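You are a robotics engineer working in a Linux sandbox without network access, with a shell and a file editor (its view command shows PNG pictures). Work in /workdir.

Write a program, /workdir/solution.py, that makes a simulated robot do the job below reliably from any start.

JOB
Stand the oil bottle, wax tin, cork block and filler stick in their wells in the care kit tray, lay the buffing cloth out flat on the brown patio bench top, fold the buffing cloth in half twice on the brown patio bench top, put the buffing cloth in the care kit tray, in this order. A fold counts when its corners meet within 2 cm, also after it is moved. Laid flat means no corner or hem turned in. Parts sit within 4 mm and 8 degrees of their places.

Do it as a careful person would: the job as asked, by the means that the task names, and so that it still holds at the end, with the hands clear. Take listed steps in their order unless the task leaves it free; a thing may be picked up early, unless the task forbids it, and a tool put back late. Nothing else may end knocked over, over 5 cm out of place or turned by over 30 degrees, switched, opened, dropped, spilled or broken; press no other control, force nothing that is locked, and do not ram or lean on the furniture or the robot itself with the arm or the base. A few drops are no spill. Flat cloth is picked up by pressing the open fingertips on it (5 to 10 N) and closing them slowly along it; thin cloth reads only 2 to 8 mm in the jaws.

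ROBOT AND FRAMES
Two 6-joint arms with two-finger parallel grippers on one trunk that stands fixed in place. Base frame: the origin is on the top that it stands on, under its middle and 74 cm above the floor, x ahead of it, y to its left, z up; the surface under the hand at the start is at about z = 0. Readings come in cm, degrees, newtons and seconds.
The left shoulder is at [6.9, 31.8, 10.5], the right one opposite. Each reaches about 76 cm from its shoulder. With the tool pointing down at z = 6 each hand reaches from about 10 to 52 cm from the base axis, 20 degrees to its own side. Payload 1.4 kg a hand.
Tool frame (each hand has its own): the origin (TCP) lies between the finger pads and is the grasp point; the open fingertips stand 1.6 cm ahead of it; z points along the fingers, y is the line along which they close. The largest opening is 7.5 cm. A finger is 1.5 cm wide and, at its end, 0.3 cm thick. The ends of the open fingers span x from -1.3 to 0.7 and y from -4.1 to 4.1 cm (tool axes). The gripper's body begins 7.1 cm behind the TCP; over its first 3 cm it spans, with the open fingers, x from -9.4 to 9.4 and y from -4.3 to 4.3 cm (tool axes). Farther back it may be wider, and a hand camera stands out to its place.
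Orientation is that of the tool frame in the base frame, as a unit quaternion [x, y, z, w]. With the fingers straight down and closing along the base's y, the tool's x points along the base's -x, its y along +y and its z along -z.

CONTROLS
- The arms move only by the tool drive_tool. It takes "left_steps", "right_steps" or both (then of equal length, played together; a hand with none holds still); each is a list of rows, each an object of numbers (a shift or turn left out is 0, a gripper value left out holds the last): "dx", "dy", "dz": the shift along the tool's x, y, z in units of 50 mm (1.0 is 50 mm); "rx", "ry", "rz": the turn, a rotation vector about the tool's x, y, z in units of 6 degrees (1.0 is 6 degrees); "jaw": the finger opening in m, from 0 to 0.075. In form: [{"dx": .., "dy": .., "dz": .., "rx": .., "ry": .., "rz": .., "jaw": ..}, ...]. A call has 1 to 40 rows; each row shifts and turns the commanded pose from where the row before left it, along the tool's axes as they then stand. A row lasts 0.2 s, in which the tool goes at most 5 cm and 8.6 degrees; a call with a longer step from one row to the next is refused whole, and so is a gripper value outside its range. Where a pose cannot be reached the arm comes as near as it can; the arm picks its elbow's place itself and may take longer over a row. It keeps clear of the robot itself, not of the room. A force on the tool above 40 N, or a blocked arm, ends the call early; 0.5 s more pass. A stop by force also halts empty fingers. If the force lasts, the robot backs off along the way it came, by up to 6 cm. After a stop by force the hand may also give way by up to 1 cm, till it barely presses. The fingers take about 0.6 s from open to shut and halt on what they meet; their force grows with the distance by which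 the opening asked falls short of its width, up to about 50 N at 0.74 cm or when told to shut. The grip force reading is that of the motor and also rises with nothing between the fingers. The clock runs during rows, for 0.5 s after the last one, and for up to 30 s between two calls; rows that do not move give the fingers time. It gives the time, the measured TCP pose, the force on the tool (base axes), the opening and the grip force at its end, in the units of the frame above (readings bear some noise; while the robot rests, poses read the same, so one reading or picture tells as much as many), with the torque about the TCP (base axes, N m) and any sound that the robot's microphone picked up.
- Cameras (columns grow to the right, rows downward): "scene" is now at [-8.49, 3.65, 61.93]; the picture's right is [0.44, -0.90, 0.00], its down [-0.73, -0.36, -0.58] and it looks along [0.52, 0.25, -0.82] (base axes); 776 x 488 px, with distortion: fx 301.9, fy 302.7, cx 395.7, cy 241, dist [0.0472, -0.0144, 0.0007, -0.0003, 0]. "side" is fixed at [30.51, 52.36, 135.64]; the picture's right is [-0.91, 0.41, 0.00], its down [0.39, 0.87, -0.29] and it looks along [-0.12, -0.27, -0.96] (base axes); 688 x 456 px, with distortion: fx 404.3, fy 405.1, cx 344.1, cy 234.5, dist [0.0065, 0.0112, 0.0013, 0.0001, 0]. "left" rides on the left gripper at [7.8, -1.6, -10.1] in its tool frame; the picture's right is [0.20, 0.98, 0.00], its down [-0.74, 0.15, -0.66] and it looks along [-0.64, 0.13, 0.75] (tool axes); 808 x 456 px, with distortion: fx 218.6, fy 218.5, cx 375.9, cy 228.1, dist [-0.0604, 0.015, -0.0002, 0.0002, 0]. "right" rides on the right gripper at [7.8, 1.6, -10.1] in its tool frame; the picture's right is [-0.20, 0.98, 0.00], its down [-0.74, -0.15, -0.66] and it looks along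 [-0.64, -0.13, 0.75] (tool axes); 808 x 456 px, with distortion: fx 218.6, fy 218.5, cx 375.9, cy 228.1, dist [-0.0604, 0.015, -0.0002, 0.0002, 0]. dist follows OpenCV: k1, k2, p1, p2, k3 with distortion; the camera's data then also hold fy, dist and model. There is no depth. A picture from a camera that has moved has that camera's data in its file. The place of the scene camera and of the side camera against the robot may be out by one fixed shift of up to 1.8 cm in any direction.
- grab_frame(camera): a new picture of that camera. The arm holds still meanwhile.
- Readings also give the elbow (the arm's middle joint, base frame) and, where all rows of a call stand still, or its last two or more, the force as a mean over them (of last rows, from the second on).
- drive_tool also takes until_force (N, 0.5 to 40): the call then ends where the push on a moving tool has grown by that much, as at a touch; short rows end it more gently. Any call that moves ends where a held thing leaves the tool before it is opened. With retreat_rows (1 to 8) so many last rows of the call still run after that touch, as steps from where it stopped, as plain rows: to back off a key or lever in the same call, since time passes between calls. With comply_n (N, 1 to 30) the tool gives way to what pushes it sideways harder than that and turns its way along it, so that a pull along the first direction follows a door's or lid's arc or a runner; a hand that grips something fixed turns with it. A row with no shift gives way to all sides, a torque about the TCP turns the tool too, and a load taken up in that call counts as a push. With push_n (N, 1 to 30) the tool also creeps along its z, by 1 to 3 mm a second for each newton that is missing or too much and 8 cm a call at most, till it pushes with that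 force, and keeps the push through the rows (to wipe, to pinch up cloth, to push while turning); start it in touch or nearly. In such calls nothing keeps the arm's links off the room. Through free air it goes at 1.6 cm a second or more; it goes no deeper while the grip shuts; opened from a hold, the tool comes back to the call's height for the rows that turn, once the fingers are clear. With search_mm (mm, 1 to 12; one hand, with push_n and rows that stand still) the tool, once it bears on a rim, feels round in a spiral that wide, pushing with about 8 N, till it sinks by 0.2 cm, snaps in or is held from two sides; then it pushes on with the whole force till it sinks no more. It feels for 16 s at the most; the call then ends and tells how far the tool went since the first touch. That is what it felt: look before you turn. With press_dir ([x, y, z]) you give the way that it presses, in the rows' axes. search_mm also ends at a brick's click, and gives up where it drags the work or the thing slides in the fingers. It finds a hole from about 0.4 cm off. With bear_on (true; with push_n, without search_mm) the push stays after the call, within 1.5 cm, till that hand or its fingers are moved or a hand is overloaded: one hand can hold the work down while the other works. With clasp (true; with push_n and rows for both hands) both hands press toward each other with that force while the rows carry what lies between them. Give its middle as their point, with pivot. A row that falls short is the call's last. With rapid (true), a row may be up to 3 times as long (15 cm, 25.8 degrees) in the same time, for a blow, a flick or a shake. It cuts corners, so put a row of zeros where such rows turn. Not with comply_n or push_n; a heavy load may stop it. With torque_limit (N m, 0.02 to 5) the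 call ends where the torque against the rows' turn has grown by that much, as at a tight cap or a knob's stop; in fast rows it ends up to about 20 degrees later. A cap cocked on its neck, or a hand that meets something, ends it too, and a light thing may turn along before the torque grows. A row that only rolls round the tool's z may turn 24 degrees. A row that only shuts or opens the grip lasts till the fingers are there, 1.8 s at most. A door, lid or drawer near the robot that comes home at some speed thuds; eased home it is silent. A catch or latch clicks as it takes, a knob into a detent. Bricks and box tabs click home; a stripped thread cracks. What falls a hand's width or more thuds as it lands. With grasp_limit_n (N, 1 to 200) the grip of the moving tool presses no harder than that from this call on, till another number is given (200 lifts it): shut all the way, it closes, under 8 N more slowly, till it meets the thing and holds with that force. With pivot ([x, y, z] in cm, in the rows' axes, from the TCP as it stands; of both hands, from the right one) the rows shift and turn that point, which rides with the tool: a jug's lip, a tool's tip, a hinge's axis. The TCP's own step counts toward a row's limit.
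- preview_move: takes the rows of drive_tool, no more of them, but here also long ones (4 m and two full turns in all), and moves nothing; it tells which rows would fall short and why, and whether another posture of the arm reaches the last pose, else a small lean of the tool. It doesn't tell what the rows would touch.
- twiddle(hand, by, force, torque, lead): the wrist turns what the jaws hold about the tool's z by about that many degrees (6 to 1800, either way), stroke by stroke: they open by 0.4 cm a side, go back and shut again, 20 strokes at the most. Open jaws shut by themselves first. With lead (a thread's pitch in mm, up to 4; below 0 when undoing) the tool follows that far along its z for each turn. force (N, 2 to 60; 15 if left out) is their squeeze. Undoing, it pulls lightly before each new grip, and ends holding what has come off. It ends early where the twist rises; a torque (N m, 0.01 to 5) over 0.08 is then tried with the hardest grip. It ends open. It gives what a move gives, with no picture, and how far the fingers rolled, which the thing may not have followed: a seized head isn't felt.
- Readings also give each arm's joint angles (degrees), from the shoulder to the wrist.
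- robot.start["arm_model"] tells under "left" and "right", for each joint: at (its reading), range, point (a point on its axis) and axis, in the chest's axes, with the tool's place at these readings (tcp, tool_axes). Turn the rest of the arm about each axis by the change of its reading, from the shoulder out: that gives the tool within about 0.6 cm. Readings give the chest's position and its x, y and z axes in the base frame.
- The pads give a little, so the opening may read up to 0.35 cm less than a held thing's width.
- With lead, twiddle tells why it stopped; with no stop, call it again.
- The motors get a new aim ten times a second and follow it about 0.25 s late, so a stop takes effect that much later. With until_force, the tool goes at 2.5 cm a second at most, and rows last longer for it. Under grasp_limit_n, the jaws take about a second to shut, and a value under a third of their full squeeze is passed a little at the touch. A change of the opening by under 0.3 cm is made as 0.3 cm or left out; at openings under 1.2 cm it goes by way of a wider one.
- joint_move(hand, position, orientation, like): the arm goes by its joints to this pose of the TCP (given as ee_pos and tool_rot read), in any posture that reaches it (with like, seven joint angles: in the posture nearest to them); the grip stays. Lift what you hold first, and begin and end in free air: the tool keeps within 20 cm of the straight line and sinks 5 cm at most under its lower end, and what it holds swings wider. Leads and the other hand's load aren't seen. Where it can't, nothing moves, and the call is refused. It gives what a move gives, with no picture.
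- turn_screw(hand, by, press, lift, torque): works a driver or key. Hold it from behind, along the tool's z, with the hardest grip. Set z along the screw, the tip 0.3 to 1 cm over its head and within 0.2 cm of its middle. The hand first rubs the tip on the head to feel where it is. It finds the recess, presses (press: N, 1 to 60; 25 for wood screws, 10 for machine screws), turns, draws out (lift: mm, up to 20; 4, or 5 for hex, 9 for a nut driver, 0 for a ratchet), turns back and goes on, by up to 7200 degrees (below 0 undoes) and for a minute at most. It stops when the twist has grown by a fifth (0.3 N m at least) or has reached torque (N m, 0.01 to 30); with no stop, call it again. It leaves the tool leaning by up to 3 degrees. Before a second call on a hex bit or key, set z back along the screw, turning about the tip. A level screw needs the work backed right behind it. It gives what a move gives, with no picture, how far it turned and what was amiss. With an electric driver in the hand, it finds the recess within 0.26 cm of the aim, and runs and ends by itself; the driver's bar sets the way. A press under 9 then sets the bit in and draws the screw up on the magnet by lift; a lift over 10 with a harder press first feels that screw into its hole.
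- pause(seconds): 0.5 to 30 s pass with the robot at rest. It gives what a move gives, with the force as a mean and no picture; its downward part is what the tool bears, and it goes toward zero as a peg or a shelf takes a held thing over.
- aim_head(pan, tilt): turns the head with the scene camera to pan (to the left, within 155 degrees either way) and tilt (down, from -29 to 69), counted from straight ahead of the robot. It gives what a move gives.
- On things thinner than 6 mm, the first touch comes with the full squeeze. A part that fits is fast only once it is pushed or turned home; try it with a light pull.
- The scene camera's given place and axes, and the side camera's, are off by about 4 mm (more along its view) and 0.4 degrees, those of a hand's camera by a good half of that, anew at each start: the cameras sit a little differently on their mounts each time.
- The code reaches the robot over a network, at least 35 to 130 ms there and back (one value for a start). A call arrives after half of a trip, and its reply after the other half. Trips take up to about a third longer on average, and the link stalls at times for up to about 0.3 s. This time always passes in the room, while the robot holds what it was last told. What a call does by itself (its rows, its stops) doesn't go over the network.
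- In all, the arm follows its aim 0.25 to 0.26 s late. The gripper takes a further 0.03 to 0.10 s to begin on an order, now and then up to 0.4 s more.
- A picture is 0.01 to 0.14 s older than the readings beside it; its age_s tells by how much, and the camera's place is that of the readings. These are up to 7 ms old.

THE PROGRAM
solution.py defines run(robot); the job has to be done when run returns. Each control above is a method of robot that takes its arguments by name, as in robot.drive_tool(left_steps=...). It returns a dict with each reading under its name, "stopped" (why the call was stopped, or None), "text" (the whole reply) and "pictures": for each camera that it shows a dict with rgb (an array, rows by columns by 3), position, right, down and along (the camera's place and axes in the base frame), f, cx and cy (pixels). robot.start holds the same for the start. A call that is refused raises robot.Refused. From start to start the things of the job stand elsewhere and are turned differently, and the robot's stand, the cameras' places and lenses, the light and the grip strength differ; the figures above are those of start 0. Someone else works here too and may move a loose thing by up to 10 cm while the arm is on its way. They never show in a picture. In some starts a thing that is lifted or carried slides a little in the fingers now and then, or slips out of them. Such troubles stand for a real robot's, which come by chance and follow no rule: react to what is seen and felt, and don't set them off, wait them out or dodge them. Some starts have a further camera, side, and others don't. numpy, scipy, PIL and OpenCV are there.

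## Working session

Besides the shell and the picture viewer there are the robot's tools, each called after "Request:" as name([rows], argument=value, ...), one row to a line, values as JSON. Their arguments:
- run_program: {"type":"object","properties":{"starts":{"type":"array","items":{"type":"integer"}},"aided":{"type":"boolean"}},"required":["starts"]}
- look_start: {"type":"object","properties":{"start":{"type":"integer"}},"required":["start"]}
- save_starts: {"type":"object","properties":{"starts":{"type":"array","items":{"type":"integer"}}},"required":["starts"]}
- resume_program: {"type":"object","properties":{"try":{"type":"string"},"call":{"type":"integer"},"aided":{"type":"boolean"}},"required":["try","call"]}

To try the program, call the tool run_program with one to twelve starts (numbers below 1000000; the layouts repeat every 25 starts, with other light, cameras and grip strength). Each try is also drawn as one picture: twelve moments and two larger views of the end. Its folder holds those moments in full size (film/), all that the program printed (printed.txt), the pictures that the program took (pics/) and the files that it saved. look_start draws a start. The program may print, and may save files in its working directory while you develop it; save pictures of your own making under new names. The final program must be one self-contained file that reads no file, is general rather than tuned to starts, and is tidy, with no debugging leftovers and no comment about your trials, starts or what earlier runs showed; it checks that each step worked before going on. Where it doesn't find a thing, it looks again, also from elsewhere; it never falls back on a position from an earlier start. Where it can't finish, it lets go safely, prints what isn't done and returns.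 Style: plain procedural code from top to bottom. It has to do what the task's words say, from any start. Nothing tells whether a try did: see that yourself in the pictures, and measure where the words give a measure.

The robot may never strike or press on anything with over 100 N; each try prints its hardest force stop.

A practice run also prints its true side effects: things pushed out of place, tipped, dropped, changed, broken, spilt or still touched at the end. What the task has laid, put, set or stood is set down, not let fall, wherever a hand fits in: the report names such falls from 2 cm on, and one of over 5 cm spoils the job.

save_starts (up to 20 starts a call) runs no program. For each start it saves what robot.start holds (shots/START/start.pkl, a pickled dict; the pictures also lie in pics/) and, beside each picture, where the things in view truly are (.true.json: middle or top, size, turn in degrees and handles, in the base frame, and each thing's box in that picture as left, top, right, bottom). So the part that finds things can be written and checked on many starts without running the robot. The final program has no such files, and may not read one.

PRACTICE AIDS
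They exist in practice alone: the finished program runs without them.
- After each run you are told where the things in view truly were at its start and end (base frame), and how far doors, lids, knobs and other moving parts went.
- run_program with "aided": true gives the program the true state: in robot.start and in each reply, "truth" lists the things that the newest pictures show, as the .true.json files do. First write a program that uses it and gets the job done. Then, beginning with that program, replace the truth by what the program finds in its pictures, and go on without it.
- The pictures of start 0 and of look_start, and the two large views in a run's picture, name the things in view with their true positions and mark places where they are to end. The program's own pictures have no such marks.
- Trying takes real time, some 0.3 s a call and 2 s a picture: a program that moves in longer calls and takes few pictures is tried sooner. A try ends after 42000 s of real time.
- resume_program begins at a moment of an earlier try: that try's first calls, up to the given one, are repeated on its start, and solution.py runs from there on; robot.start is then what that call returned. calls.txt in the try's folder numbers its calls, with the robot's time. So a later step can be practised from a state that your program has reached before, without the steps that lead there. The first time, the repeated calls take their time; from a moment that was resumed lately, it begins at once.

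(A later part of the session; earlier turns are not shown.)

```bash
cd /workdir/dev/src && cat 00_head.py 76_fold.py 78_flip.py
```

```text
"""Stock the care kit tray: stand four parts in their wells, then flatten, fold and stow the cloth.

Lengths are in cm and angles in degrees, in the robot's base frame unless said otherwise.
"""
import contextlib
import itertools
import math
import re
from types import SimpleNamespace

import cv2
import numpy as np
from scipy import ndimage
from scipy.optimize import least_squares
from scipy.spatial.transform import Rotation

HANDS = ("left", "right")
UP = np.array([0.0, 0.0, 1.0])
DOWN = np.diag([-1.0, 1.0, -1.0])

# The arms: pan, shoulder, elbow, wrist pitch, wrist side and roll.
ARM_BASE = {"left": np.array([6.0, 30.0, 10.5]), "right": np.array([6.0, -30.0, 10.5])}
SHOULDER_OUT, UPPER_ARM, WRIST_LINK = 2.0, 26.4, 7.4
FOREARM = np.array([24.5, 0.0, 6.0])
TOOL_OFFSET = np.array([4.4, 0.0, 16.63])
FINGERTIP = np.array([0.1, 0.0, 1.6])
JOINT_LOW = np.array([-148.0, -88.0, -68.0, -178.0, -88.0, -118.0])
JOINT_HIGH = np.array([148.0, 118.0, 57.0, -2.0, 88.0, 118.0])
STRETCHED = -46.0
# The room that the arms keep between their generously drawn outlines: in general, and while they work hand in hand.
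BERTH, CLOSE_BERTH = 1.2, -5.0
FRICTION_LAG = np.array([0.37, 1.12, 0.86, 0.78, 0.7, 0.74])
STIFFNESS = np.array([80.0, 80.0, 80.0, 10.0, 10.0, 10.0])
# How far out an arm may be: its joints' zeros, its base's place, and its camera's place and aim.
ERROR_SPREAD = np.array([1.5, 1.5, 2.0, 2.5, 2.5, 4.0] + [2.0] * 3 + [0.15] * 3 + [0.3] * 3)
# Tool poses from which a hand's camera sees the tray: offset from the tray, pitch, side tilt and roll.
CALIBRATION_VIEWS = {
    "left": (((0, 4, 20), 22, 0, 0), ((12, -4, 19), 27, 0, 0), ((8, 8, 19), 22, 0, -40),
             ((-2, -12, 20), 25, 0, 50), ((-6, 0, 18), 15, 20, 0)),
    "right": (((0, -14, 22), 35, 0, 0), ((-10, -14, 20), 22, 0, 0), ((-12, -8, 22), 30, 0, -40),
              ((6, -20, 20), 27, 0, 50), ((6, -24, 24), 35, 30, 40)),
}

# The tray, in its own frame: the origin is under its middle, x points to the rack with the wells.
TRAY_HALF, TRAY_HEIGHT, TRAY_FLOOR, RACK_TOP = (16.5, 12.8), 3.6, 0.6, 2.3
BAY_CENTRE, BAY_HALF = np.array([-3.93, 0.0]), (11.94, 12.17)
RACK_CENTRE, RACK_HALF = np.array([12.2, 0.0]), (3.67, 12.17)
TRAY_WALLS = (((-16.19, 0), (0.31, 12.8)), ((8.27, 0), (0.26, 12.8)), ((16.19, 0), (0.31, 12.8)),
              ((0, -12.49), (16.5, 0.31)), ((0, 12.49), (16.5, 0.31)))

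# Colours against the bench's, as logarithms (brightness when lit from above, red over green, green over blue),
# and how loosely they hold: steel mirrors what is round it.
AMBER, BROWN, BLACK = (-0.1, 0.2, 0.3, 1), (-0.1, 0.02, 0.13, 1), (-0.35, -0.25, -0.25, 1)
STEEL, YELLOW, CORK = (0.15, -0.22, -0.12, 2.2), (0.31, -0.07, 0.7, 1), (0.25, -0.03, 0.11, 1)
GREY, GREEN, ORANGE = (0.5, -0.19, -0.17, 1), (0.1, -0.3, -0.16, 1), (0.24, 0.02, 0.16, 1)
SHADE = np.array([-0.75, 0.07, 0.06])
# The parts in the order of the job. A size is a radius or two half sides; grip is how far above the foot
# the fingers end; sure is the score from which a sighting counts.
# A profile runs from the foot to the top's middle: share of the size, height, colour from there on.
PARTS = (
    SimpleNamespace(name="oil bottle", size=(1.95,), height=10.4, grip=4.0, sure=0.95, well=(2.08,), seat=np.array([12.28, -8.85]),
                    profile=((1, 0, BROWN), (1, 7.25, AMBER), (0.59, 8.55, BLACK), (0.59, 10.4, BLACK), (0, 10.4, None))),
    SimpleNamespace(name="wax tin", size=(2.7,), height=3.8, grip=2.05, sure=1.0, well=(2.83,), seat=np.array([12.28, -2.23]),
                    profile=((1, 0, STEEL), (1, 3.8, None), (0.91, 3.8, YELLOW), (0, 3.8, None))),
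    SimpleNamespace(name="cork block", size=(2.8, 1.8), height=3.8, grip=2.05, sure=1.25, well=(2.95, 1.95), seat=np.array([12.28, 5.02]),
                    profile=((1, 0, CORK), (1, 3.8, CORK), (0, 3.8, None))),
    SimpleNamespace(name="filler stick", size=(0.9,), height=6.8, grip=4.3, sure=1.05, well=(1.03,), seat=np.array([12.28, 9.84]),
                    profile=((1, 0, GREY), (1, 2.0, GREEN), (1, 4.35, ORANGE), (1, 6.8, ORANGE), (0, 6.8, None))),
)
GRIP_FORCE, GRIP_SLACK, RELEASE_SLACK = 40.0, 2.4, 1.0
CLOTH_STEPS = ("lay the cloth out flat", "fold it in half twice", "put it in the tray")
CLOTH_SIDE, FOLDED_SIDE, PINCH_OPENING, RIDGE_OPENING, ARCH_OPENING, SIDE_OPENING = 35.0, 17.5, 4.0, 4.4, 6.4, 4.5
# How much may seem to be missing at a corner that isn't turned in, and how far apart folded corners may seem to be.
CORNER_GAP, FOLD_SLACK = 1.3, 1.9
# Where the halved cloth lies for the second fold, and how hard the fingers bear down to move more than its top layer.
STRIP_PLACE, LAYERS_FORCE, SCOOP_FORCE = np.array([42.0, -19.0]), 12.0, 6.0
# How far from the middle of its fold, towards the loose corners, the folded cloth is carried.
FOLD_GRIP = 4.5
# How hanging cloth is brought down, in shares of the way and of the height: onto the bench, or over its edge.
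SWOOP = (0, 0.11, 0.4, 0.69, 0.89, 0.99, 1), (1, 0.91, 0.74, 0.54, 0.3, 0.1, 0)
DRAG = (0, 0, 0.14, 0.55, 0.84, 1), (1, 0.33, 0.32, 0.26, 0.08, 0)
# --------------------------------------------------------------------------- the first fold


def facing_side(shape, angle):
    """The middle of a four-sided shape's side that faces most nearly a heading, that of the side opposite, and
    the heading which the first one faces."""
    corners = four_sides(shape).corners
    middles = (corners + np.roll(corners, -1, 0)) / 2
    side = np.argmax([unit(middles[k] - middles[k - 2]) @ direction(angle) for k in range(4)])
    return middles[side], middles[side - 2], heading(middles[side] - middles[side - 2])


def centre_on(job, shape, spots, line, opening):
    """Hover over poses on a line across the cloth; gives them shifted to where it reaches equally far on both sides."""
    hover(job, shape, spots, opening)
    centred = {}
    for hand, (position, axes) in spots.items():
        left, right = cloth_reach(job, hand, line)
        across = at_height(direction(line + 90), 0)
        shift = (tip_of(tool(job, hand)) - tip_of(spots[hand])) @ across + (left - right) / 2
        job.trace("  centre", hand, round(left, 1), round(right, 1), round(shift, 1))
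        centred[hand] = position + across * shift * (abs(shift) < 1.2 and abs(left + right - CLOTH_SIDE) < 2), axes
    job.hook("centred")
    return centred


def check_halves(job, line):
    """The cloth has to slope down from the fingers equally far on both sides of a line."""
    note(job, job.robot.pause(seconds=0.5))
    reach = np.array([cloth_reach(job, hand, line) for hand in HANDS])
    job.trace("  tent", reach.round(1).tolist())
    job.hook("tent")
    if np.abs(reach[:, 0] - reach[:, 1] - 0.1).max() > 1.25:
        raise Trouble("the cloth isn't held by its middle")


def drape(job, spots, line):
    """Lift the cloth by the line between two pinches till its halves hang together beyond the bench's edge, and draw it in."""
    first, apart = tip_of(spots["left"])[:2], norm((tip_of(spots["left"]) - tip_of(spots["right"]))[:2])
    edge, lane = job.edge, left_lane(job)

    def move(stops):
        routes = {hand: [] for hand in HANDS}
        for (point, z, share), hand in itertools.product(stops, HANDS):
            angle = line + share * (-89 - line)
            tip = at_height(point + (hand == "right") * (apart + 0.3 + 0.7 * share) * direction(angle), z)
            axes = rot(at_height(30 * share * direction(angle), 0)) @ rot_z(angle - line) @ spots[hand][1]
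            routes[hand].append(nearest_pose(job, hand, tip, axes, job.q[hand]))
        follow(job, joint_paths(job, routes, 2))

    if not all(holds_cloth(job, hand) for hand in HANDS):
        raise Trouble("the fingers don't get hold of the cloth's middle")
    move([(first, 7, 0)])
    check_halves(job, line)
    move([(first + way * ((46, lane) - first), z, share) for way, z, share in ((0, 11, 0.2), (0.1, 15, 0.5), (0.3, 19, 0.8), (1, 20, 1))])
    move([((edge + 4.5, lane + 2), 20, 1)])
    note(job, job.robot.pause(seconds=1))
    job.hook("hang")
    move([((edge + 4.5, lane + 1), 13, 1)] + [((x, lane), z, 1) for x, z in ((edge + 1.5, 9), (edge - 4, 9.5), (edge - 21, 9), (29, 4.5))])
    set_jaws(job, dict.fromkeys(HANDS, [PINCH_OPENING]))
    carry(job, {hand: [tip_of(tool(job, hand)) + (0, side, 5), tip_of(tool(job, hand)) + (3, 4 * side, 9)]
                for hand, side in zip(HANDS, (1, -1))}, step=2)


def see_fold(job, length, excess=2.2, gap=2.5):
    """Look at the folded cloth, which has to be a rectangle of that length, without layers that stand out."""
    shape = see_cloth(job)
    job.hook("fold", shape)
    quad = four_sides(shape)
    off = np.sort(quad.sides) - (FOLDED_SIDE, FOLDED_SIDE, length, length)
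    if off.min() < -5 or off.max() > excess or quad.gaps.max() > gap:
        raise Trouble("the fold has come out askew")
    return shape


def fold_once(job, shape):
    """Fold the flat cloth by the middles of its side hems; the fold ends up towards the robot."""
    for _ in range(4):
        left, right, angle = facing_side(shape, 90)
        line = angle - 180
        spots = {"left": pinch_pose(job, "left", left + 1.6 * direction(line), line),
                 "right": pinch_pose(job, "right", right - 1.6 * direction(line), angle)}
        if all(spots.values()):
            break
        way = np.array([job.edge - 24, left_lane(job) - 15]) - shape.middle
        slide(job, shape.middle, shape.middle + way + unit(way), -wrap(angle, 90),
              {hand: 9 * unit(way) + side * 9 * direction(angle) for hand, side in zip(HANDS, (1, -1))}, 0, 4.0)
        shape = see_cloth(job)
        job.hook("moved", shape)
    else:
        raise Trouble("the cloth is out of reach")
    spots = centre_on(job, shape, spots, line, RIDGE_OPENING)
    pinch(job, spots)
    drape(job, spots, line)
    return see_fold(job, CLOTH_SIDE + 0.7)


def slide(job, start, goal, turn, touches, opening, force):
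    """Press fingertips on the cloth at these offsets from a point, and slide that to a goal with a turn.

    The hands draw apart a little on the way, which keeps the cloth taut.
    """
    def pose(hand, yaw, pitch, share, z=0.1):
        point = start + share * (goal - start) + rot_z(share * turn)[:2, :2] @ touches[hand] * (1 + 0.1 * share ** 0.7)
        axes = attitude(yaw + (share - 0.5) * turn)
        return nearest_pose(job, hand, at_height(point, z), rot(-pitch * rot_z(bearing(hand, point))[:, 1]) @ axes)

    def options(hand):
        for offset, pitch in itertools.product(range(-60, 61, 30), (0, 20)):
            yaw = bearing(hand, tip_of(pose(hand, 0, 0, 0.5))) + offset
            poses = [pose(hand, yaw, pitch, share) for share in (0, 0.5, 1)]
            twist = max(abs(wrap(yaw_of(p) - yaw - share * turn)) for p, share in zip(poses, (-0.5, 0, 0.5)))
            merit = min(3, clearance(job, hand, poses, opening + 1).min()) - twist / 8 - pitch / 60 - abs(offset) / 600
            yield SimpleNamespace(hand=hand, merit=merit, stance=(hand, yaw, pitch), joints=[must_reach(job, hand, p) for p in poses])

    def merit(choice):
        return sum(option.merit for option in choice) + min(
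            4, *(arm_gap(job, {**job.q, **{option.hand: option.joints[k] for option in choice}}) for k in range(3)))

    stances = {option.hand: option.stance for option in max(itertools.product(*map(options, touches)), key=merit)}
    shares = eased(max(3, norm(goal - start) + 0.22 * abs(turn)) / 1.5 + 1)
    travel(job, {hand: pose(*stance, 0, 3.5) for hand, stance in stances.items()}, dict.fromkeys(stances, opening))
    press(job, {hand: pose(*stance, 0) for hand, stance in stances.items()}, dict.fromkeys(stances, force))
    follow(job, {hand: [must_reach(job, hand, pose(*stance, share)) for share in shares] for hand, stance in stances.items()},
           forces=dict.fromkeys(stances, [force] * len(shares)))
    carry(job, {hand: [tip_of(tool(job, hand)) + 6 * UP] for hand in stances}, step=2)
# --------------------------------------------------------------------------- the second fold


def turn_strip(job, shape):
    """Slide the halved cloth round till it lies lengthwise between the arms, with its fold to the left."""
    fold, hems, angle = facing_side(shape, 180)
    for _ in range(5):
        middle, turn = (fold + hems) / 2, wrap(89 - angle)
        # The far end may hang over the bench's edge, where it doesn't show.
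        middle[0] += max(0, CLOTH_SIDE + 0.4 - np.sort(four_sides(shape).sides)[2:].mean()) / 2
        if abs(turn) < 6 and np.all(np.abs(STRIP_PLACE - middle) < (1.6, 2.2)):
            return shape
        slack = (0.6 if abs(turn) > 20 else 1.5) * unit(STRIP_PLACE - middle)
        slide(job, middle, STRIP_PLACE + slack, turn + np.clip(turn, -3, 3),
              {hand: 3 * direction(angle) + 12 * direction(angle + side) for hand, side in zip(HANDS, (-90, 90))}, 0, 5.0)
        shape = see_fold(job, CLOTH_SIDE + 0.7)
        fold, hems, angle = facing_side(shape, 115)
    raise Trouble("the halved cloth doesn't turn as it should")


def strip_layout(shape):
    """The turned strip's axes, and its corners at the fold and at the open side, the nearer one first."""
    angle, corners = facing_side(shape, 90)[2], np.c_[four_sides(shape).corners, np.zeros(4)]
    along, across, _ = rot_z(angle - 90).T
    closed, open_ = ([corners[np.argmax(corners @ (end + side))] - 0.25 * (end + side) for end in (-along, along)] for side in (across, -across))
    closed, open_ = ((near, near + CLOTH_SIDE * unit(far - near)) for near, far in (closed, open_))
    return SimpleNamespace(angle=angle, along=along, across=across, closed=closed, open=open_)


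def side_pose(job, hand, wanted, tip, opening=SIDE_OPENING):
    """A hand on its side, as near as it gets to the wanted axes, with its lower fingertip at a point."""
    axes = wanted
    for _ in range(2):
        position, axes = nearest_pose(job, hand, tip + (opening / 2 + 0.3) * axes[:, 1] * np.sign(axes[2, 1]), wanted, job.q[hand])
    return position, axes


def lower_tip(job, hand):
    pose = tool(job, hand)
    return tip_of(pose) - (width(job, hand) / 2 + 0.3) * pose[1][:, 1] * np.sign(pose[1][2, 1])


def clamp(job, hand, axes, tip, shift):
    """Shut a hand that lies on its side, while its lower fingertip goes from a point by a shift."""
    shares = np.linspace(0, 1, 9)[1:]
    follow(job, {hand: [must_reach(job, hand, side_pose(job, hand, axes, tip + share * shift, SIDE_OPENING * (1 - share))) for share in shares]},
           {hand: np.maximum(SIDE_OPENING * (1.125 - shares), 1.3)})
    set_jaws(job, {hand: [0]}, grasp_limit_n=200)


def find_arch(job, strip, guess):
    """Where the open side's hems stand off the bench, and how high, as the right hand sees it with its lower fingertip down."""
    view, tip = look(job, "right"), lower_tip(job, "right")
    yellow, offsets, steps = cloth_hue(view), np.arange(-4, 4.5, 0.1), np.arange(0, 4, 0.04)

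    def distances(start, way):
        hits = sample(yellow, project(view, start + offsets[:, None, None] * strip.along + steps[:-1, None] * way)) > 0.5
        return steps[np.argmax(np.c_[hits, np.ones(len(offsets))], axis=1)]

    hem = tip + (0.6 + np.percentile(distances(tip + 0.6 * strip.across, strip.across)[15:-15], 30)) * strip.across
    heights = ndimage.white_tophat(distances(hem - 0.6 * UP, UP), 35, mode="nearest")
    heights = ndimage.uniform_filter1d(np.minimum(heights, 0.7), 17) * (np.abs(offsets - (guess - tip) @ strip.along) < 2)
    return hem + offsets[heights.argmax()] * strip.along, heights.max()


def take_open_corner(job, shape, strip):
    """Take both layers of the near open corner by their faces; gives how far the cloth's end stands out from the fingers.

    The left hand gathers them into an arch, under which the right hand slips its lower finger; sliding that
    towards the corner takes out the slack.
    """
    def arch_pose(corner):
        return tip_pose(corner + 7 * along + 2.8 * across, attitude(strip.angle - 180, 38))

    def finger_at(tip):
        return side_pose(job, "right", axes, tip)

    def overhang():
        return (lower_tip(job, "right") - find_corner(job, "right", corner, (-along, -across))) @ along

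    along, across, corner = strip.along, strip.across, strip.open[0]
    hem, inward, axes = corner + 6.6 * along, across - 0.4 * along, rot(66 * along) @ attitude(strip.angle - 90) @ rot_y(-2)
    travel(job, {"left": above(arch_pose(corner), 3), "right": finger_at(hem - 4 * across + 4 * UP)},
           {"left": ARCH_OPENING, "right": SIDE_OPENING})
    note(job, job.robot.pause(seconds=0.5))
    aim_by_cloth(job, "right", shape)
    corner = corner + (find_corner(job, "left", corner, (-across, -along)) - corner) @ along * along
    come_to(job, {"right": finger_at(hem - 3 * across + UP)})
    glide(job, {"right": [finger_at(hem - 2.4 * across - UP)]}, 0.6)
    for attempt in range(4):
        spots, opening = {"left": arch_pose(corner + attempt * (0.15 * along - 0.3 * across))}, ARCH_OPENING + 0.3 * attempt
        press(job, spots, {"left": LAYERS_FORCE})
        set_jaws(job, {"left": [opening - 1.8]}, grasp_limit_n=200)
        mouth, height = find_arch(job, strip, hem + 0.4 * along)
        job.trace("  arch", ((mouth - hem) @ np.c_[along, across, UP]).round(2), round(height, 2))
        job.hook("open")
        if height > 0.35:
            break
        set_jaws(job, {"left": [opening - 1, opening, opening + 0.3]})
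        ease_off(job, spots, LAYERS_FORCE)
    else:
        raise Trouble("the open side doesn't come off the bench")
    mouth = at_height(mouth - 0.2 * along, mouth[2] - 0.3)
    for depth in (-1.4, -0.8, -0.3):
        come_to(job, {"right": finger_at(mouth + depth * inward)})
    glide(job, {"right": [finger_at(mouth + 1.6 * inward + 0.15 * UP)]}, 0.4)
    job.hook("in")
    ease_off(job, spots, LAYERS_FORCE)
    deep = mouth + 2.2 * inward + 0.3 * UP
    glide(job, {"right": [finger_at(deep)]}, 0.5)
    excess = min(overhang() - 2.3, deep[0] - 24.5)
    job.trace("  excess", round(excess, 2))
    deep = deep - excess * along
    glide(job, {"right": [finger_at(deep)]}, 0.5)
    job.hook("deep")
    beyond = overhang() - lower_tip(job, "right") @ along
    clamp(job, "right", axes, deep, 1.2 * UP + across)
    beyond += lower_tip(job, "right") @ along
    job.trace("  overhang", round(beyond, 2))
    job.hook("shut")
    return beyond


def scoop(job, pose, inward):
    """Press the left fingertips down, one on the cloth and one beside it; the first stays put while the other sweeps the edge up to it."""
    opening, shares = width(job, "left"), np.r_[np.linspace(0, 1, 5), 1]
    press(job, {"left": pose}, {"left": SCOOP_FORCE})
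    follow(job, {"left": [must_reach(job, "left", (pose[0] + 0.1 * UP + share * opening / 2 * inward, pose[1])) for share in shares[1:]]},
           {"left": opening * (1 - shares[:-1])}, {"left": [SCOOP_FORCE] * 5}, grasp_limit_n=200)


def take_closed_corner(job, strip):
    """Scoop up the strip's near end with the left hand, next to the fold."""
    def spot(corner, opening):
        return tip_pose(corner + (opening / 2 - 0.6) * strip.along - strip.across, rot(-5 * strip.across) @ attitude(strip.angle - 180, 16))

    corner = strip.closed[0]
    for opening in (3.9, 4.2, 4.5, 4.8):
        follow(job, joint_paths(job, {"left": [nudge(spot(corner, opening), (*(3.5 * UP - 3 * strip.across), 0, 0, 0))]}), {"left": opening})
        note(job, job.robot.pause(seconds=0.5))
        corner = find_corner(job, "left", corner, (strip.across, -strip.along))
        scoop(job, spot(corner, opening), strip.along)
        job.hook("lshut")
        if holds_cloth(job, "left"):
            return
        let_go(job, ["left"], 1.5, 4)
    raise Trouble("the fingers don't get hold of the halved cloth's end")


def wrist_pose(job, hand, tip, wrist):
    """The pose with the fingertips at a point and the wrist's three joints at these angles."""
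    arm = least_squares(lambda arm: tip_of(true_pose(job, hand, np.r_[arm, wrist])) - tip, job.q[hand][:3]).x
    return true_pose(job, hand, np.r_[arm, wrist])


def turn_over(job, strip, overhang):
    """Carry the strip's near end over in an arc, turning the right hand with it, and lay its corners on the far ones.

    The first steep lift draws the far end in, within the left hand's reach; that hand swings its camera clear of the bottle.
    """
    along, across = strip.along, strip.across
    first, wrist = {hand: tip_of(tool(job, hand)) for hand in HANDS}, job.q["right"][3:].copy()
    corners = {"left": strip.closed[1] - 4 * along, "right": strip.open[1] - 4 * along}
    offsets = {"left": -3 * along - 1.6 * across, "right": 3.4 * across - overhang * along}

    def move(stops):
        routes = {hand: [] for hand in HANDS}
        for way, z, turned in stops:
            way = max(way, (27.5 - first["right"][0]) / 27)
            left, right = (at_height(first[hand] + way * (corners[hand] + offsets[hand] - first[hand]), z) for hand in HANDS)
            axes = attitude(strip.angle - 180 - 33 * min(1, 1.2 * way), 16 * (1 - way))
            routes["left"].append(nearest_pose(job, "left", left - 0.5 * way ** 8 * UP, axes, job.q["left"]))
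            routes["right"].append(wrist_pose(job, "right", right, wrist + turned * (np.array([-4, 45 + 48 * (1 - turned), -116]) - wrist)))
        paths = joint_paths(job, routes, 2)
        follow(job, paths)
        for hand in HANDS:
            learn_drift(job, hand, paths[hand][-1], 0.5)
        job.hook("arc")
        if min(width(job, hand) for hand in HANDS) < 0.08:
            raise Trouble("the cloth has slipped out of the fingers")

    for stops in (((0.05, 4.5, 0.08), (0.06, 9.2, 0.29), (0.08, 12.5, 0.38), (0.4, 11.3, 0.62)), ((0.65, 9.4, 0.8), (0.88, 6.4, 0.95))):
        move(stops)
        shift = find_corner(job, "left", corners["left"], (along, across)) - corners["left"]
        corners = {"left": corners["left"] + shift, "right": find_corner(job, "right", corners["right"] + shift, (along, -across))}
    move([(1, 1.7, 1)])
    # The left hand's fingers sweep their corner out flat while the right hand still holds the cloth.
    set_jaws(job, {"left": [1.6]})
    tip = tip_of(tool(job, "left"))
    carry(job, {"left": [tip + 4 * along + 0.5 * across, tip + 5 * along + across + 3 * UP]}, step=1)
    carry(job, {"left": [tip + 2 * along + across + 9 * UP]}, step=2)
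    job.hook("swept")
    set_jaws(job, {"right": [1.4]})
    tip = tip_of(tool(job, "right"))
    follow(job, joint_paths(job, {"right": [wrist_pose(job, "right", tip - back * across + rise * UP, job.q["right"][3:])
                                            for back, rise in ((3.5, 1), (6, 6))]}, 1))
    job.hook("end")
    park(job, ["right"])
    # Should the cloth cling to a finger, it comes off over the bench.
    travel(job, {"left": easy_pose(job, "left", (38, left_lane(job) - 8, 22))}, {"left": 7.5})


def fold_again(job, shape):
    """Lay the halved cloth's one end on the other; the new fold ends up towards the robot."""
    shape = turn_strip(job, shape)
    strip, job.berth = strip_layout(shape), CLOSE_BERTH
    try:
        overhang = take_open_corner(job, shape, strip)
        take_closed_corner(job, strip)
        turn_over(job, strip, overhang)
    finally:
        job.berth = BERTH
    return see_fold(job, FOLDED_SIDE, 3.0, 2.5)
```

```bash
cd /workdir/dev/src && cat 40_motion.py 72_pinch.py
```

```text
# --------------------------------------------------------------------------- moving


class Trouble(Exception):
    """A step didn't go as planned; its text says how."""


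def read_pose(reading, hand):
    return np.array(reading[hand + "_ee_pos"], float), Rotation.from_quat(reading[hand + "_tool_rot"]).as_matrix()


def note(job, reading):
    """Keep the readings of a reply."""
    job.reading = reading
    for hand, side in zip(HANDS, (-1, 1)):
        j = reading[hand + "_joint angles"]
        job.q[hand] = np.array([side * j[0], j[1], j[3] - 90, j[4] - 90, -side * (j[5] - 90), -side * j[6]])


def tool(job, hand):
    return true_pose(job, hand, job.q[hand])


def width(job, hand):
    return job.reading[hand + "_width"]


def reachable(job, hand, pose):
    return joints_for(job, hand, pose) is not None


def row_between(a, b):
    shift, turn = a[1].T @ (b[0] - a[0]) / 5, rotvec(a[1].T @ b[1]) / 6
    return dict(zip(("dx", "dy", "dz", "rx", "ry", "rz"), np.r_[shift, turn].round(6).tolist()))


def steps_between(a, b, step, turn):
    return max(norm(b[0] - a[0]) / step, norm(rotvec(a[1].T @ b[1])) / turn)


def drive(job, rows, **options):
    """Play rows; gives why the call was stopped or fell short, and then the arms are commanded to where they are."""
    try:
        note(job, job.robot.drive_tool(**{hand + "_steps": steps for hand, steps in rows.items()}, **options))
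    except job.robot.Refused as refusal:
        raise Trouble(refusal)
    problem = job.reading["stopped"] or next((line for line in job.reading["text"].splitlines() if "out of reach" in line), None)
    if problem:
        job.command.update({hand: read_pose(job.reading, hand) for hand in (HANDS if job.reading["stopped"] else rows)})
    return problem


def send(job, commands, jaws=None, **options):
    """Play equally long lists of commanded poses, splitting the steps that are too long for a row.

    jaws gives a hand's opening, or a list of openings for its steps. Cloth that shifts between the fingers
    stops a call as a lost thing does; then the rest is played on.
    """
    count, openings = len(next(iter(commands.values()))), {hand: np.atleast_1d(opening) for hand, opening in (jaws or {}).items()}
    poses, hands, done, stops = {hand: commands.get(hand, [job.command[hand]] * count) for hand in HANDS}, list(commands), 0, 0
    while done < count:
        rows, steps, last = {hand: [] for hand in hands}, [], dict(job.command)
        for k in range(done, count):
            pieces = 1 + int(max(steps_between(last[hand], poses[hand][k], 4.8, 8.3) for hand in hands))
            if len(steps) + pieces > 40 and steps:
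                break
            steps += [k] * pieces
            for hand in hands:
                between = [blend(last[hand], poses[hand][k], piece / pieces) for piece in range(pieces + 1)]
                rows[hand] += [row_between(a, b) for a, b in zip(between, between[1:])]
                last[hand] = poses[hand][k]
                if hand in openings and (k < len(openings[hand]) or stops and k == done):
                    rows[hand][-pieces]["jaw"] = min(float(openings[hand][min(k, len(openings[hand]) - 1)]), 7.5) / 100
        previous, job.command, done = job.command, last, steps[-1] + 1
        try:
            problem = drive(job, rows, **options)
        except Trouble:
            job.command = previous
            raise
        if problem:
            row = re.search(r"row (\d+).*held thing left", problem)
            if not row or not job.on_cloth or stops > 8:
                raise Trouble(problem)
            hands, done, stops = HANDS, steps[min(int(row[1]), len(steps)) - 1], stops + 1


def give(hand, q, force):
    """How far the soft joints give way when the fingertips bear down with a force."""
    tips = [tip_of(forward(hand, q + 0.1 * step))[2] for step in np.r_[np.zeros((1, 6)), np.eye(6)]]
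    return np.degrees(force * np.degrees((np.array(tips[1:]) - tips[0]) / 0.1) / 100 / STIFFNESS)


def keeps_apart(job, paths):
    """Whether the arms keep their berth along these paths, or at least come no nearer than they are."""
    least = min(job.berth, arm_gap(job, job.q) - 0.3)
    return all(arm_gap(job, {**job.q, **dict(zip(paths, step))}) > least for step in zip(*paths.values()))


def follow(job, paths, jaws=None, forces=None, **options):
    """Take the joints through equally long paths, each command leading by the joint's friction.

    forces tells for each hand and step how hard the fingertips are to bear down.
    """
    if not keeps_apart(job, paths):
        raise Trouble("the arms would meet")
    commands = {}
    for hand, path in paths.items():
        previous, commanded = job.q[hand], inverse(hand, job.command[hand])
        lead = 0 if commanded is None else np.clip(commanded - previous, -FRICTION_LAG, FRICTION_LAG)
        commands[hand] = []
        for k, q in enumerate(path):
            aim = q - give(hand, q, forces[hand][k]) if forces else q
            moves = np.abs(aim - previous) > 0.04
            lead, previous = np.where(moves, np.sign(aim - previous) * FRICTION_LAG, lead), np.where(moves, aim, previous)
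            commands[hand].append(forward(hand, aim + lead))
    send(job, commands, jaws, **options)


def learn_drift(job, hand, q, share=0.25):
    """After a free move to these joint angles, correct what the arm is believed to be commanded to."""
    wanted, reached = forward(hand, q), forward(hand, job.q[hand])
    miss = np.r_[reached[0] - wanted[0], rotvec(reached[1] @ wanted[1].T)]
    job.command[hand] = nudge(job.command[hand], miss * max(share, 0.8 * (norm(miss[:3]) > 0.6)))
    return norm(miss[:3])


def eased(length):
    """Shares of a way of so many full steps, with shorter steps at both ends."""
    speeds = np.r_[0.35, 0.7, np.ones(max(0, math.ceil(length - 1.8))), 0.6, 0.3] if length > 1 else np.ones(2)
    return np.cumsum(speeds) / speeds.sum()


def must_reach(job, hand, pose):
    q = joints_for(job, hand, pose, -8)
    if q is None:
        raise Trouble(f"the {hand} hand can't reach {pose[0].round(1)}")
    return np.clip(q, JOINT_LOW, JOINT_HIGH)


def glide(job, routes, step=2.5, jaws=None):
    """Move the hands in straight lines through their routes' poses, in step with each other."""
    routes = {hand: [tool(job, hand), *route] for hand, route in routes.items()}
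    legs = np.max([[steps_between(a, b, step, 6) + 1e-6 for a, b in zip(route, route[1:])] for route in routes.values()], axis=0)
    marks = np.interp(eased(legs.sum()) * legs.sum(), np.r_[0, np.cumsum(legs)], np.arange(len(legs) + 1))
    places = [(min(int(mark), len(legs) - 1), mark) for mark in marks]
    follow(job, {hand: [must_reach(job, hand, blend(route[leg], route[leg + 1], mark - leg)) for leg, mark in places]
                 for hand, route in routes.items()}, jaws)


def joint_paths(job, routes, step=3.5):
    """Paths that turn each joint evenly from one pose of a route to the next, in step with each other."""
    stops = {hand: np.array([job.q[hand], *(must_reach(job, hand, pose) for pose in route)]) for hand, route in routes.items()}
    legs = 1e-6
    for hand, qs in stops.items():
        poses = [[forward(hand, q) for q in np.linspace(a, b, 5)] for a, b in zip(qs, qs[1:])]
        legs = np.maximum(legs, [4 * max(steps_between(a, b, step, 7) for a, b in zip(leg, leg[1:])) for leg in poses])
    marks = eased(legs.sum()) * legs.sum()
    return {hand: np.array([np.interp(marks, np.r_[0, np.cumsum(legs)], joint) for joint in qs.T]).T
            for hand, qs in stops.items()}


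def raised(job, hand, pose, height):
    """The pose lifted till the fingertips are at least at that height; close to its foot, the arm has to go outward for that."""
    tip = tip_of(pose)
    point = round_base(hand, max(norm((tip - ARM_BASE[hand])[:2]), 0.8 * height), bearing(hand, tip), height)
    return pose if tip[2] >= height else nearest_pose(job, hand, point, pose[1], joints_for(job, hand, pose))


def spare_room(job, hand, path, opening):
    """By how much a path clears everything beyond the berth that is wanted; that is less near its two ends."""
    poses = [true_pose(job, hand, q) for q in (job.q[hand], *path)]
    tips, room = np.array([tip_of(pose) for pose in poses]), clearance(job, hand, poses, opening)
    spare = []
    for values, wanted in ((room, 2.5), (tips[:, 2], 6.0)):
        allowed = [values[end] - 0.3 + 0.4 * np.linalg.norm(tips[:, :2] - tips[end, :2], axis=1) for end in (0, -1)]
        spare.append((values - np.minimum(wanted, np.min(allowed, axis=0))).min())
    return min(spare)


def travel(job, goals, jaws=None):
    """Take the hands to their goals through free air, going as high as it takes to clear everything."""
    options = []
    for height in (0, 8, 10.5, 13, 16, 20, 25, 30):
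        paths = joint_paths(job, {hand: [raised(job, hand, pose, height * share) for pose, share in (
            (tool(job, hand), 0.5), (tool(job, hand), 1), (goal, 1), (goal, 0.5), (goal, 0))] for hand, goal in goals.items()})
        options.append((min(spare_room(job, hand, path, max(width(job, hand), (jaws or {}).get(hand, 0)))
                            for hand, path in paths.items()), paths))
        if options[-1][0] >= 0:
            break
    spare, paths = max(options, key=lambda option: option[0])
    if spare < -1.2:
        raise Trouble("there is no free way for the hand")
    if len(goals) == 2 and not keeps_apart(job, paths):
        for hand in HANDS if keeps_apart(job, {"left": paths["left"]}) else HANDS[::-1]:
            travel(job, {hand: goals[hand]}, jaws and {hand: jaws[hand]})
        return
    follow(job, paths, jaws)
    if max(learn_drift(job, hand, path[-1]) for hand, path in paths.items()) > 3.5:
        raise Trouble("a hand didn't get to its place")


def carry(job, routes, axes=None, step=2.5):
    """Move the fingertips in straight lines through points, the tools keeping as near as they can to these axes."""
    poses = {hand: [] for hand in routes}
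    for hand, route in routes.items():
        start, q = tool(job, hand), job.q[hand]
        points = np.array([tip_of(start), *route], float)
        for along in np.arange(1, 3 * len(route) + 1) / 3:
            tip = np.array([np.interp(along, np.arange(len(points)), values) for values in points.T])
            wanted = blend(start, (start[0], axes[hand]), min(1.0, along / min(2, len(route))))[1] if axes else start[1]
            poses[hand].append(nearest_pose(job, hand, tip, wanted, q))
            q = must_reach(job, hand, poses[hand][-1])
    follow(job, joint_paths(job, poses, step))


def come_to(job, goals, step=1.5):
    """Go straight to poses nearby, let the arms settle and learn how far they fall short."""
    glide(job, {hand: [pose] for hand, pose in goals.items()}, step)
    note(job, job.robot.pause(seconds=0.5))
    for hand, pose in goals.items():
        learn_drift(job, hand, must_reach(job, hand, pose), 0.5)


def set_jaws(job, openings, **options):
    """Open or shut the fingers of still hands through these lists of openings."""
    send(job, {hand: [job.command[hand]] * len(steps) for hand, steps in openings.items()}, openings, **options)


def bearing(hand, point):
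    return heading(point[:2] - ARM_BASE[hand][:2])


def round_base(hand, radius, angle, z):
    return at_height(ARM_BASE[hand][:2] + radius * direction(angle), z)


def within_reach(job, hand, pose, margin=4.0):
    """The pose, with the tool tipped outward by as little as it takes for the arm to get there."""
    axis = -rot_z(bearing(hand, pose[0]))[:, 1]
    for tip in np.arange(0, 100, 1.5):
        tipped = pose[0], rot(axis * tip) @ pose[1]
        if joints_for(job, hand, tipped, margin) is not None:
            return tipped
    raise Trouble(f"the {hand} hand can't reach {pose[0].round(1)}")


def nearest_pose(job, hand, tip, axes, q=None):
    """The pose with the fingertips at a point whose axes come as near to these as the arm allows without going straight."""
    exact = joints_for(job, hand, tip_pose(tip, axes), 7)
    if exact is not None and exact[2] > STRETCHED:
        return tip_pose(tip, axes)
    low, high = joint_low(tip[2] + 1.6) + 7, JOINT_HIGH - 7
    q = np.array([bearing(hand, tip), 20, -10, -60, 0, 0]) if q is None else np.clip(q, low + 0.1, high - 0.1)

    def misfit(q):
        pose = true_pose(job, hand, q)
        out = (pose[0] - pose[1] @ TOOL_OFFSET - ARM_BASE[hand])[:2] @ direction(q[0])
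        return np.r_[(tip_of(pose) - tip) * 60, rotvec(pose[1] @ axes.T), 30 * max(0, 5 - out), 2 * max(0, STRETCHED - q[2])]

    pose = true_pose(job, hand, least_squares(misfit, q, bounds=(low, high), max_nfev=40, ftol=1e-4).x)
    if norm(tip_of(pose) - tip) > 0.5:
        raise Trouble(f"the {hand} hand can't reach {np.round(tip, 1)}")
    return pose


def easy_pose(job, hand, point, roll=0.0, pitch=0.0):
    """The tool at a point, tipped outward by that pitch or as much more as it takes to get there."""
    point = np.asarray(point, float)
    return within_reach(job, hand, (point, rot_z(bearing(hand, point)) @ rot_y(-pitch) @ rot_z(roll) @ DOWN))


def rest_pose(job, hand, angle=None):
    """Raised and turned outward, clear of the work and of the scene camera's view of it."""
    angle = (55 if hand == "left" else -70) if angle is None else angle
    return easy_pose(job, hand, at_height(ARM_BASE[hand][:2] + 30 * direction(angle), 24), pitch=30)


def park(job, hands=HANDS):
    away = {hand: rest_pose(job, hand) for hand in hands if norm(rest_pose(job, hand)[0] - tool(job, hand)[0]) > 3}
    if away:
        travel(job, away)
# --------------------------------------------------------------------------- pinching the cloth


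def pinch_pose(job, hand, point, yaw):
    """The most upright clear pose, short of a straight arm, with level fingertips on a point and the tool turned to a heading."""
    level, options = float(ground_level(job, at_height(point, 0))), []
    for pitch in range(-36, 41, 4):
        poses = [tip_pose(at_height(point, level + z), attitude(yaw, pitch)) for z in (0, 4)]
        joints = [joints_for(job, hand, pose, 6) for pose in poses]
        if all(q is not None for q in joints):
            options.append((abs(pitch - 1) + max(0, STRETCHED - joints[0][2]), poses))
    return next((poses[0] for _, poses in sorted(options, key=lambda option: option[0]) if clearance(job, hand, poses, 5).min() > 1.5), None)


def pinch_near(job, hand, shape, target, yaw, margin, skews):
    """The cost and pose of the best pinch near a point of the outline, with both fingertips well on the cloth.

    skews gives the cost of each turn of the tool away from the heading yaw.
    """
    points = shape.points[np.linalg.norm(shape.points - target, axis=1) < 8]
    options = []
    for skew, cost in skews.items():
        across = direction(yaw + skew + 90) * PINCH_OPENING / 2
        fits = np.min([depth_in(shape, points + side * across) for side in (-1, 0, 1)], axis=0) > margin
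        if fits.any():
            point = points[np.argmin(np.linalg.norm(points - target, axis=1) + 100 * ~fits)]
            pose = pinch_pose(job, hand, point, yaw + skew)
            if pose:
                failures = sum(norm(point - spot) < 2.5 for spot in job.failed_spots)
                options.append((cost + norm(point - target) + 5 * (1 + pose[1][2, 2]) + 4 * failures, pose))
    return min(options, key=lambda option: option[0], default=(math.inf, None))


def yaw_of(pose):
    return wrap(heading(pose[1][:, 1]) - 90)


def bear_down(job, spots, forces, heights=(), shares=(0.6, 1)):
    """Bring the fingertips down at these poses through these heights and press with growing shares of these forces."""
    follow(job, {hand: [must_reach(job, hand, above(pose, z)) for z in (*heights, *[0.1] * len(shares))] for hand, pose in spots.items()},
           forces={hand: np.r_[np.zeros(len(heights)), shares] * forces[hand] for hand in spots})


def press(job, spots, forces):
    """Settle just over these poses, then put the fingertips down and press with these forces."""
    come_to(job, {hand: above(pose, 1.6) for hand, pose in spots.items()})
    bear_down(job, spots, forces, (1.2, 0.7, 0.3, 0.1), (0.2, 0.5, 0.8, 1))


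def ease_off(job, spots, force):
    """Take the weight off pressed fingertips bit by bit before they rise, so that they don't drag the cloth along."""
    heights, shares = (0.1, 0.1, 0.1, 0.1, 0.5, 1.2, 2.2, 3.2, 4, 4), np.r_[0.7, 0.45, 0.2, np.zeros(7)]
    follow(job, {hand: [must_reach(job, hand, above(pose, z)) for z in heights] for hand, pose in spots.items()},
           forces=dict.fromkeys(spots, shares * force))


def shut_along(job, spots, force, opening, pressed=True):
    """Close the pressed fingertips slowly to an opening; should a call be stopped, press again and go on."""
    for _ in range(8):
        try:
            if not pressed:
                bear_down(job, spots, dict.fromkeys(spots, force))
            steps = 1 + int(max(width(job, hand) - opening for hand in spots) / 0.45)
            return set_jaws(job, {hand: np.linspace(width(job, hand), opening, steps + 1)[1:] if opening else [0] * 3
                                  for hand in spots}, grasp_limit_n=200)
        except Trouble:
            pressed = False


def pinch(job, spots, force=7.0, gathered=1.3):
    """Press the open fingertips on the cloth at these poses and close them along it, easing off for the last squeeze."""
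    press(job, spots, dict.fromkeys(spots, force))
    shut_along(job, spots, force, gathered)
    shut_along(job, spots, 4.0, 0, False)


def holds_cloth(job, hand):
    return 0.165 < width(job, hand) < 3


def let_go(job, hands, opening=PINCH_OPENING, rise=6.0):
    """Open the fingers and lift them off the cloth."""
    set_jaws(job, {hand: [opening] for hand in hands})
    carry(job, {hand: [tip_of(tool(job, hand)) + rise * UP] for hand in hands}, step=2)


def stroke(job, spots, shifts, jaws=None, force=3.0, rise=6.0):
    """Press the fingertips lightly on the cloth at these poses and slide them along the bench."""
    paths = {}
    for hand, pose in spots.items():
        poses = [pose] + [nearest_pose(job, hand, tip_of(pose) + at_height(share * shifts[hand], 0.1), pose[1], job.q[hand])
                          for share in np.linspace(0.2, 1, 5)]
        last = np.argmin(np.r_[clearance(job, hand, poses[1:], PINCH_OPENING + 0.5), 0] > 0.9)
        paths[hand] = [must_reach(job, hand, poses[min(k, last)]) for k in range(1, 6)]
    follow(job, paths, jaws, dict.fromkeys(paths, [force] * 5))
    carry(job, {hand: [tip_of(tool(job, hand)) + rise * UP] for hand in spots}, step=2)


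def hover(job, shape, spots, opening):
    """Take the hands over poses on the cloth, and let their cameras correct their aim by its shape, if that is given."""
    travel(job, {hand: above(pose, 4) for hand, pose in spots.items()}, dict.fromkeys(spots, opening))
    if shape:
        note(job, job.robot.pause(seconds=0.5))
        for hand in spots:
            aim_by_cloth(job, hand, shape)


def take(job, shape, spots, aim=True):
    """Pinch the cloth at these poses; a hand that comes up empty tries again a little further in."""
    job.failed_spots += [tip_of(pose)[:2] for pose in spots.values()]
    hover(job, shape if aim else None, spots, PINCH_OPENING)
    for attempt in range(1, 4):
        pinch(job, spots)
        spots = {hand: (pose[0] + at_height(0.6 * unit(shape.middle - tip_of(pose)[:2]), 0), pose[1])
                 for hand, pose in spots.items() if not holds_cloth(job, hand)}
        if not spots:
            return
        let_go(job, spots, PINCH_OPENING + 0.4 * attempt, 3.5)
    raise Trouble("the fingers don't get hold of the cloth")


def landing_pose(job, hand, point, yaw):
    """A clear pose with level fingertips on a point, turned from this heading by as little as the arm needs."""
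    for turn in sorted(range(-112, 113, 8), key=abs):
        pose = pinch_pose(job, hand, point, yaw + turn)
        if pose:
            return pose
    raise Trouble(f"the {hand} hand can't get down at {np.round(point, 1)}")


def lay_start(landing, way, height, swing=0.0):
    """Where the fingertips wait before they lay the cloth along a way that ends at the landing pose."""
    return tip_of(landing) + at_height(swing * unit(way) - way, height + swing / 4)


def draw_down(job, landings, way, height, swing=0.0, profile=SWOOP):
    """Draw the hanging cloth down along the bench; a swing back first makes its lower edge land further behind."""
    shares, levels = np.array(profile)
    curve = np.c_[np.outer(shares - 1, way), np.maximum(levels * height, 1.5)]
    lengths = np.r_[0, np.cumsum(np.linalg.norm(np.diff(curve, axis=0), axis=1))]
    marks = np.r_[np.arange(0 if swing else 2, lengths[-1] - 4, 3.9), lengths[-1] - np.array([3.5, 1.6, 0.5, 0])]
    offsets = [at_height(share * swing * unit(way) - way, height + swing / 4) for share in (0.62, 0.24) if swing]
    offsets += list(np.array([np.interp(marks, lengths, values) for values in curve.T]).T)
    paths = {}
    for hand, landing in landings.items():
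        start, paths[hand] = tool(job, hand), [job.q[hand]]
        for offset, share in zip(offsets, np.clip((np.arange(len(offsets)) - 1) / (len(offsets) - 4), 0, 1)):
            pose = nearest_pose(job, hand, tip_of(landing) + offset, blend(start, landing, share)[1], paths[hand][-1])
            paths[hand].append(must_reach(job, hand, pose))
    follow(job, {hand: path[1:] for hand, path in paths.items()})


def put_cloth_down(job):
    """After a mishap, lower what the hands may still hold, beside the tray or where they are, and get them clear."""
    for _ in range(4):
        tips = {hand: tip_of(tool(job, hand)) for hand in HANDS}
        high = {hand: tip for hand, tip in tips.items() if width(job, hand) < 3 and tip[2] > 6}
        try:
            if high:
                middle = np.mean(list(high.values()), axis=0)
                shift = at_height((36, -20) if len(high) == 2 or "right" in high else (30, left_lane(job) - 8), middle[2]) - middle
                shift *= middle[1] < 40
                carry(job, {hand: [tip + shift, at_height(tip + shift, 4)] for hand, tip in high.items()},
                      {hand: attitude(bearing(hand, tip + shift), 20) for hand, tip in high.items()})
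            low = [hand for hand in HANDS if width(job, hand) < 3 or tip_of(tool(job, hand))[2] < 3]
            return let_go(job, low) if low else None
        except Trouble:
            pass
    set_jaws(job, {hand: [PINCH_OPENING] for hand in HANDS})
```

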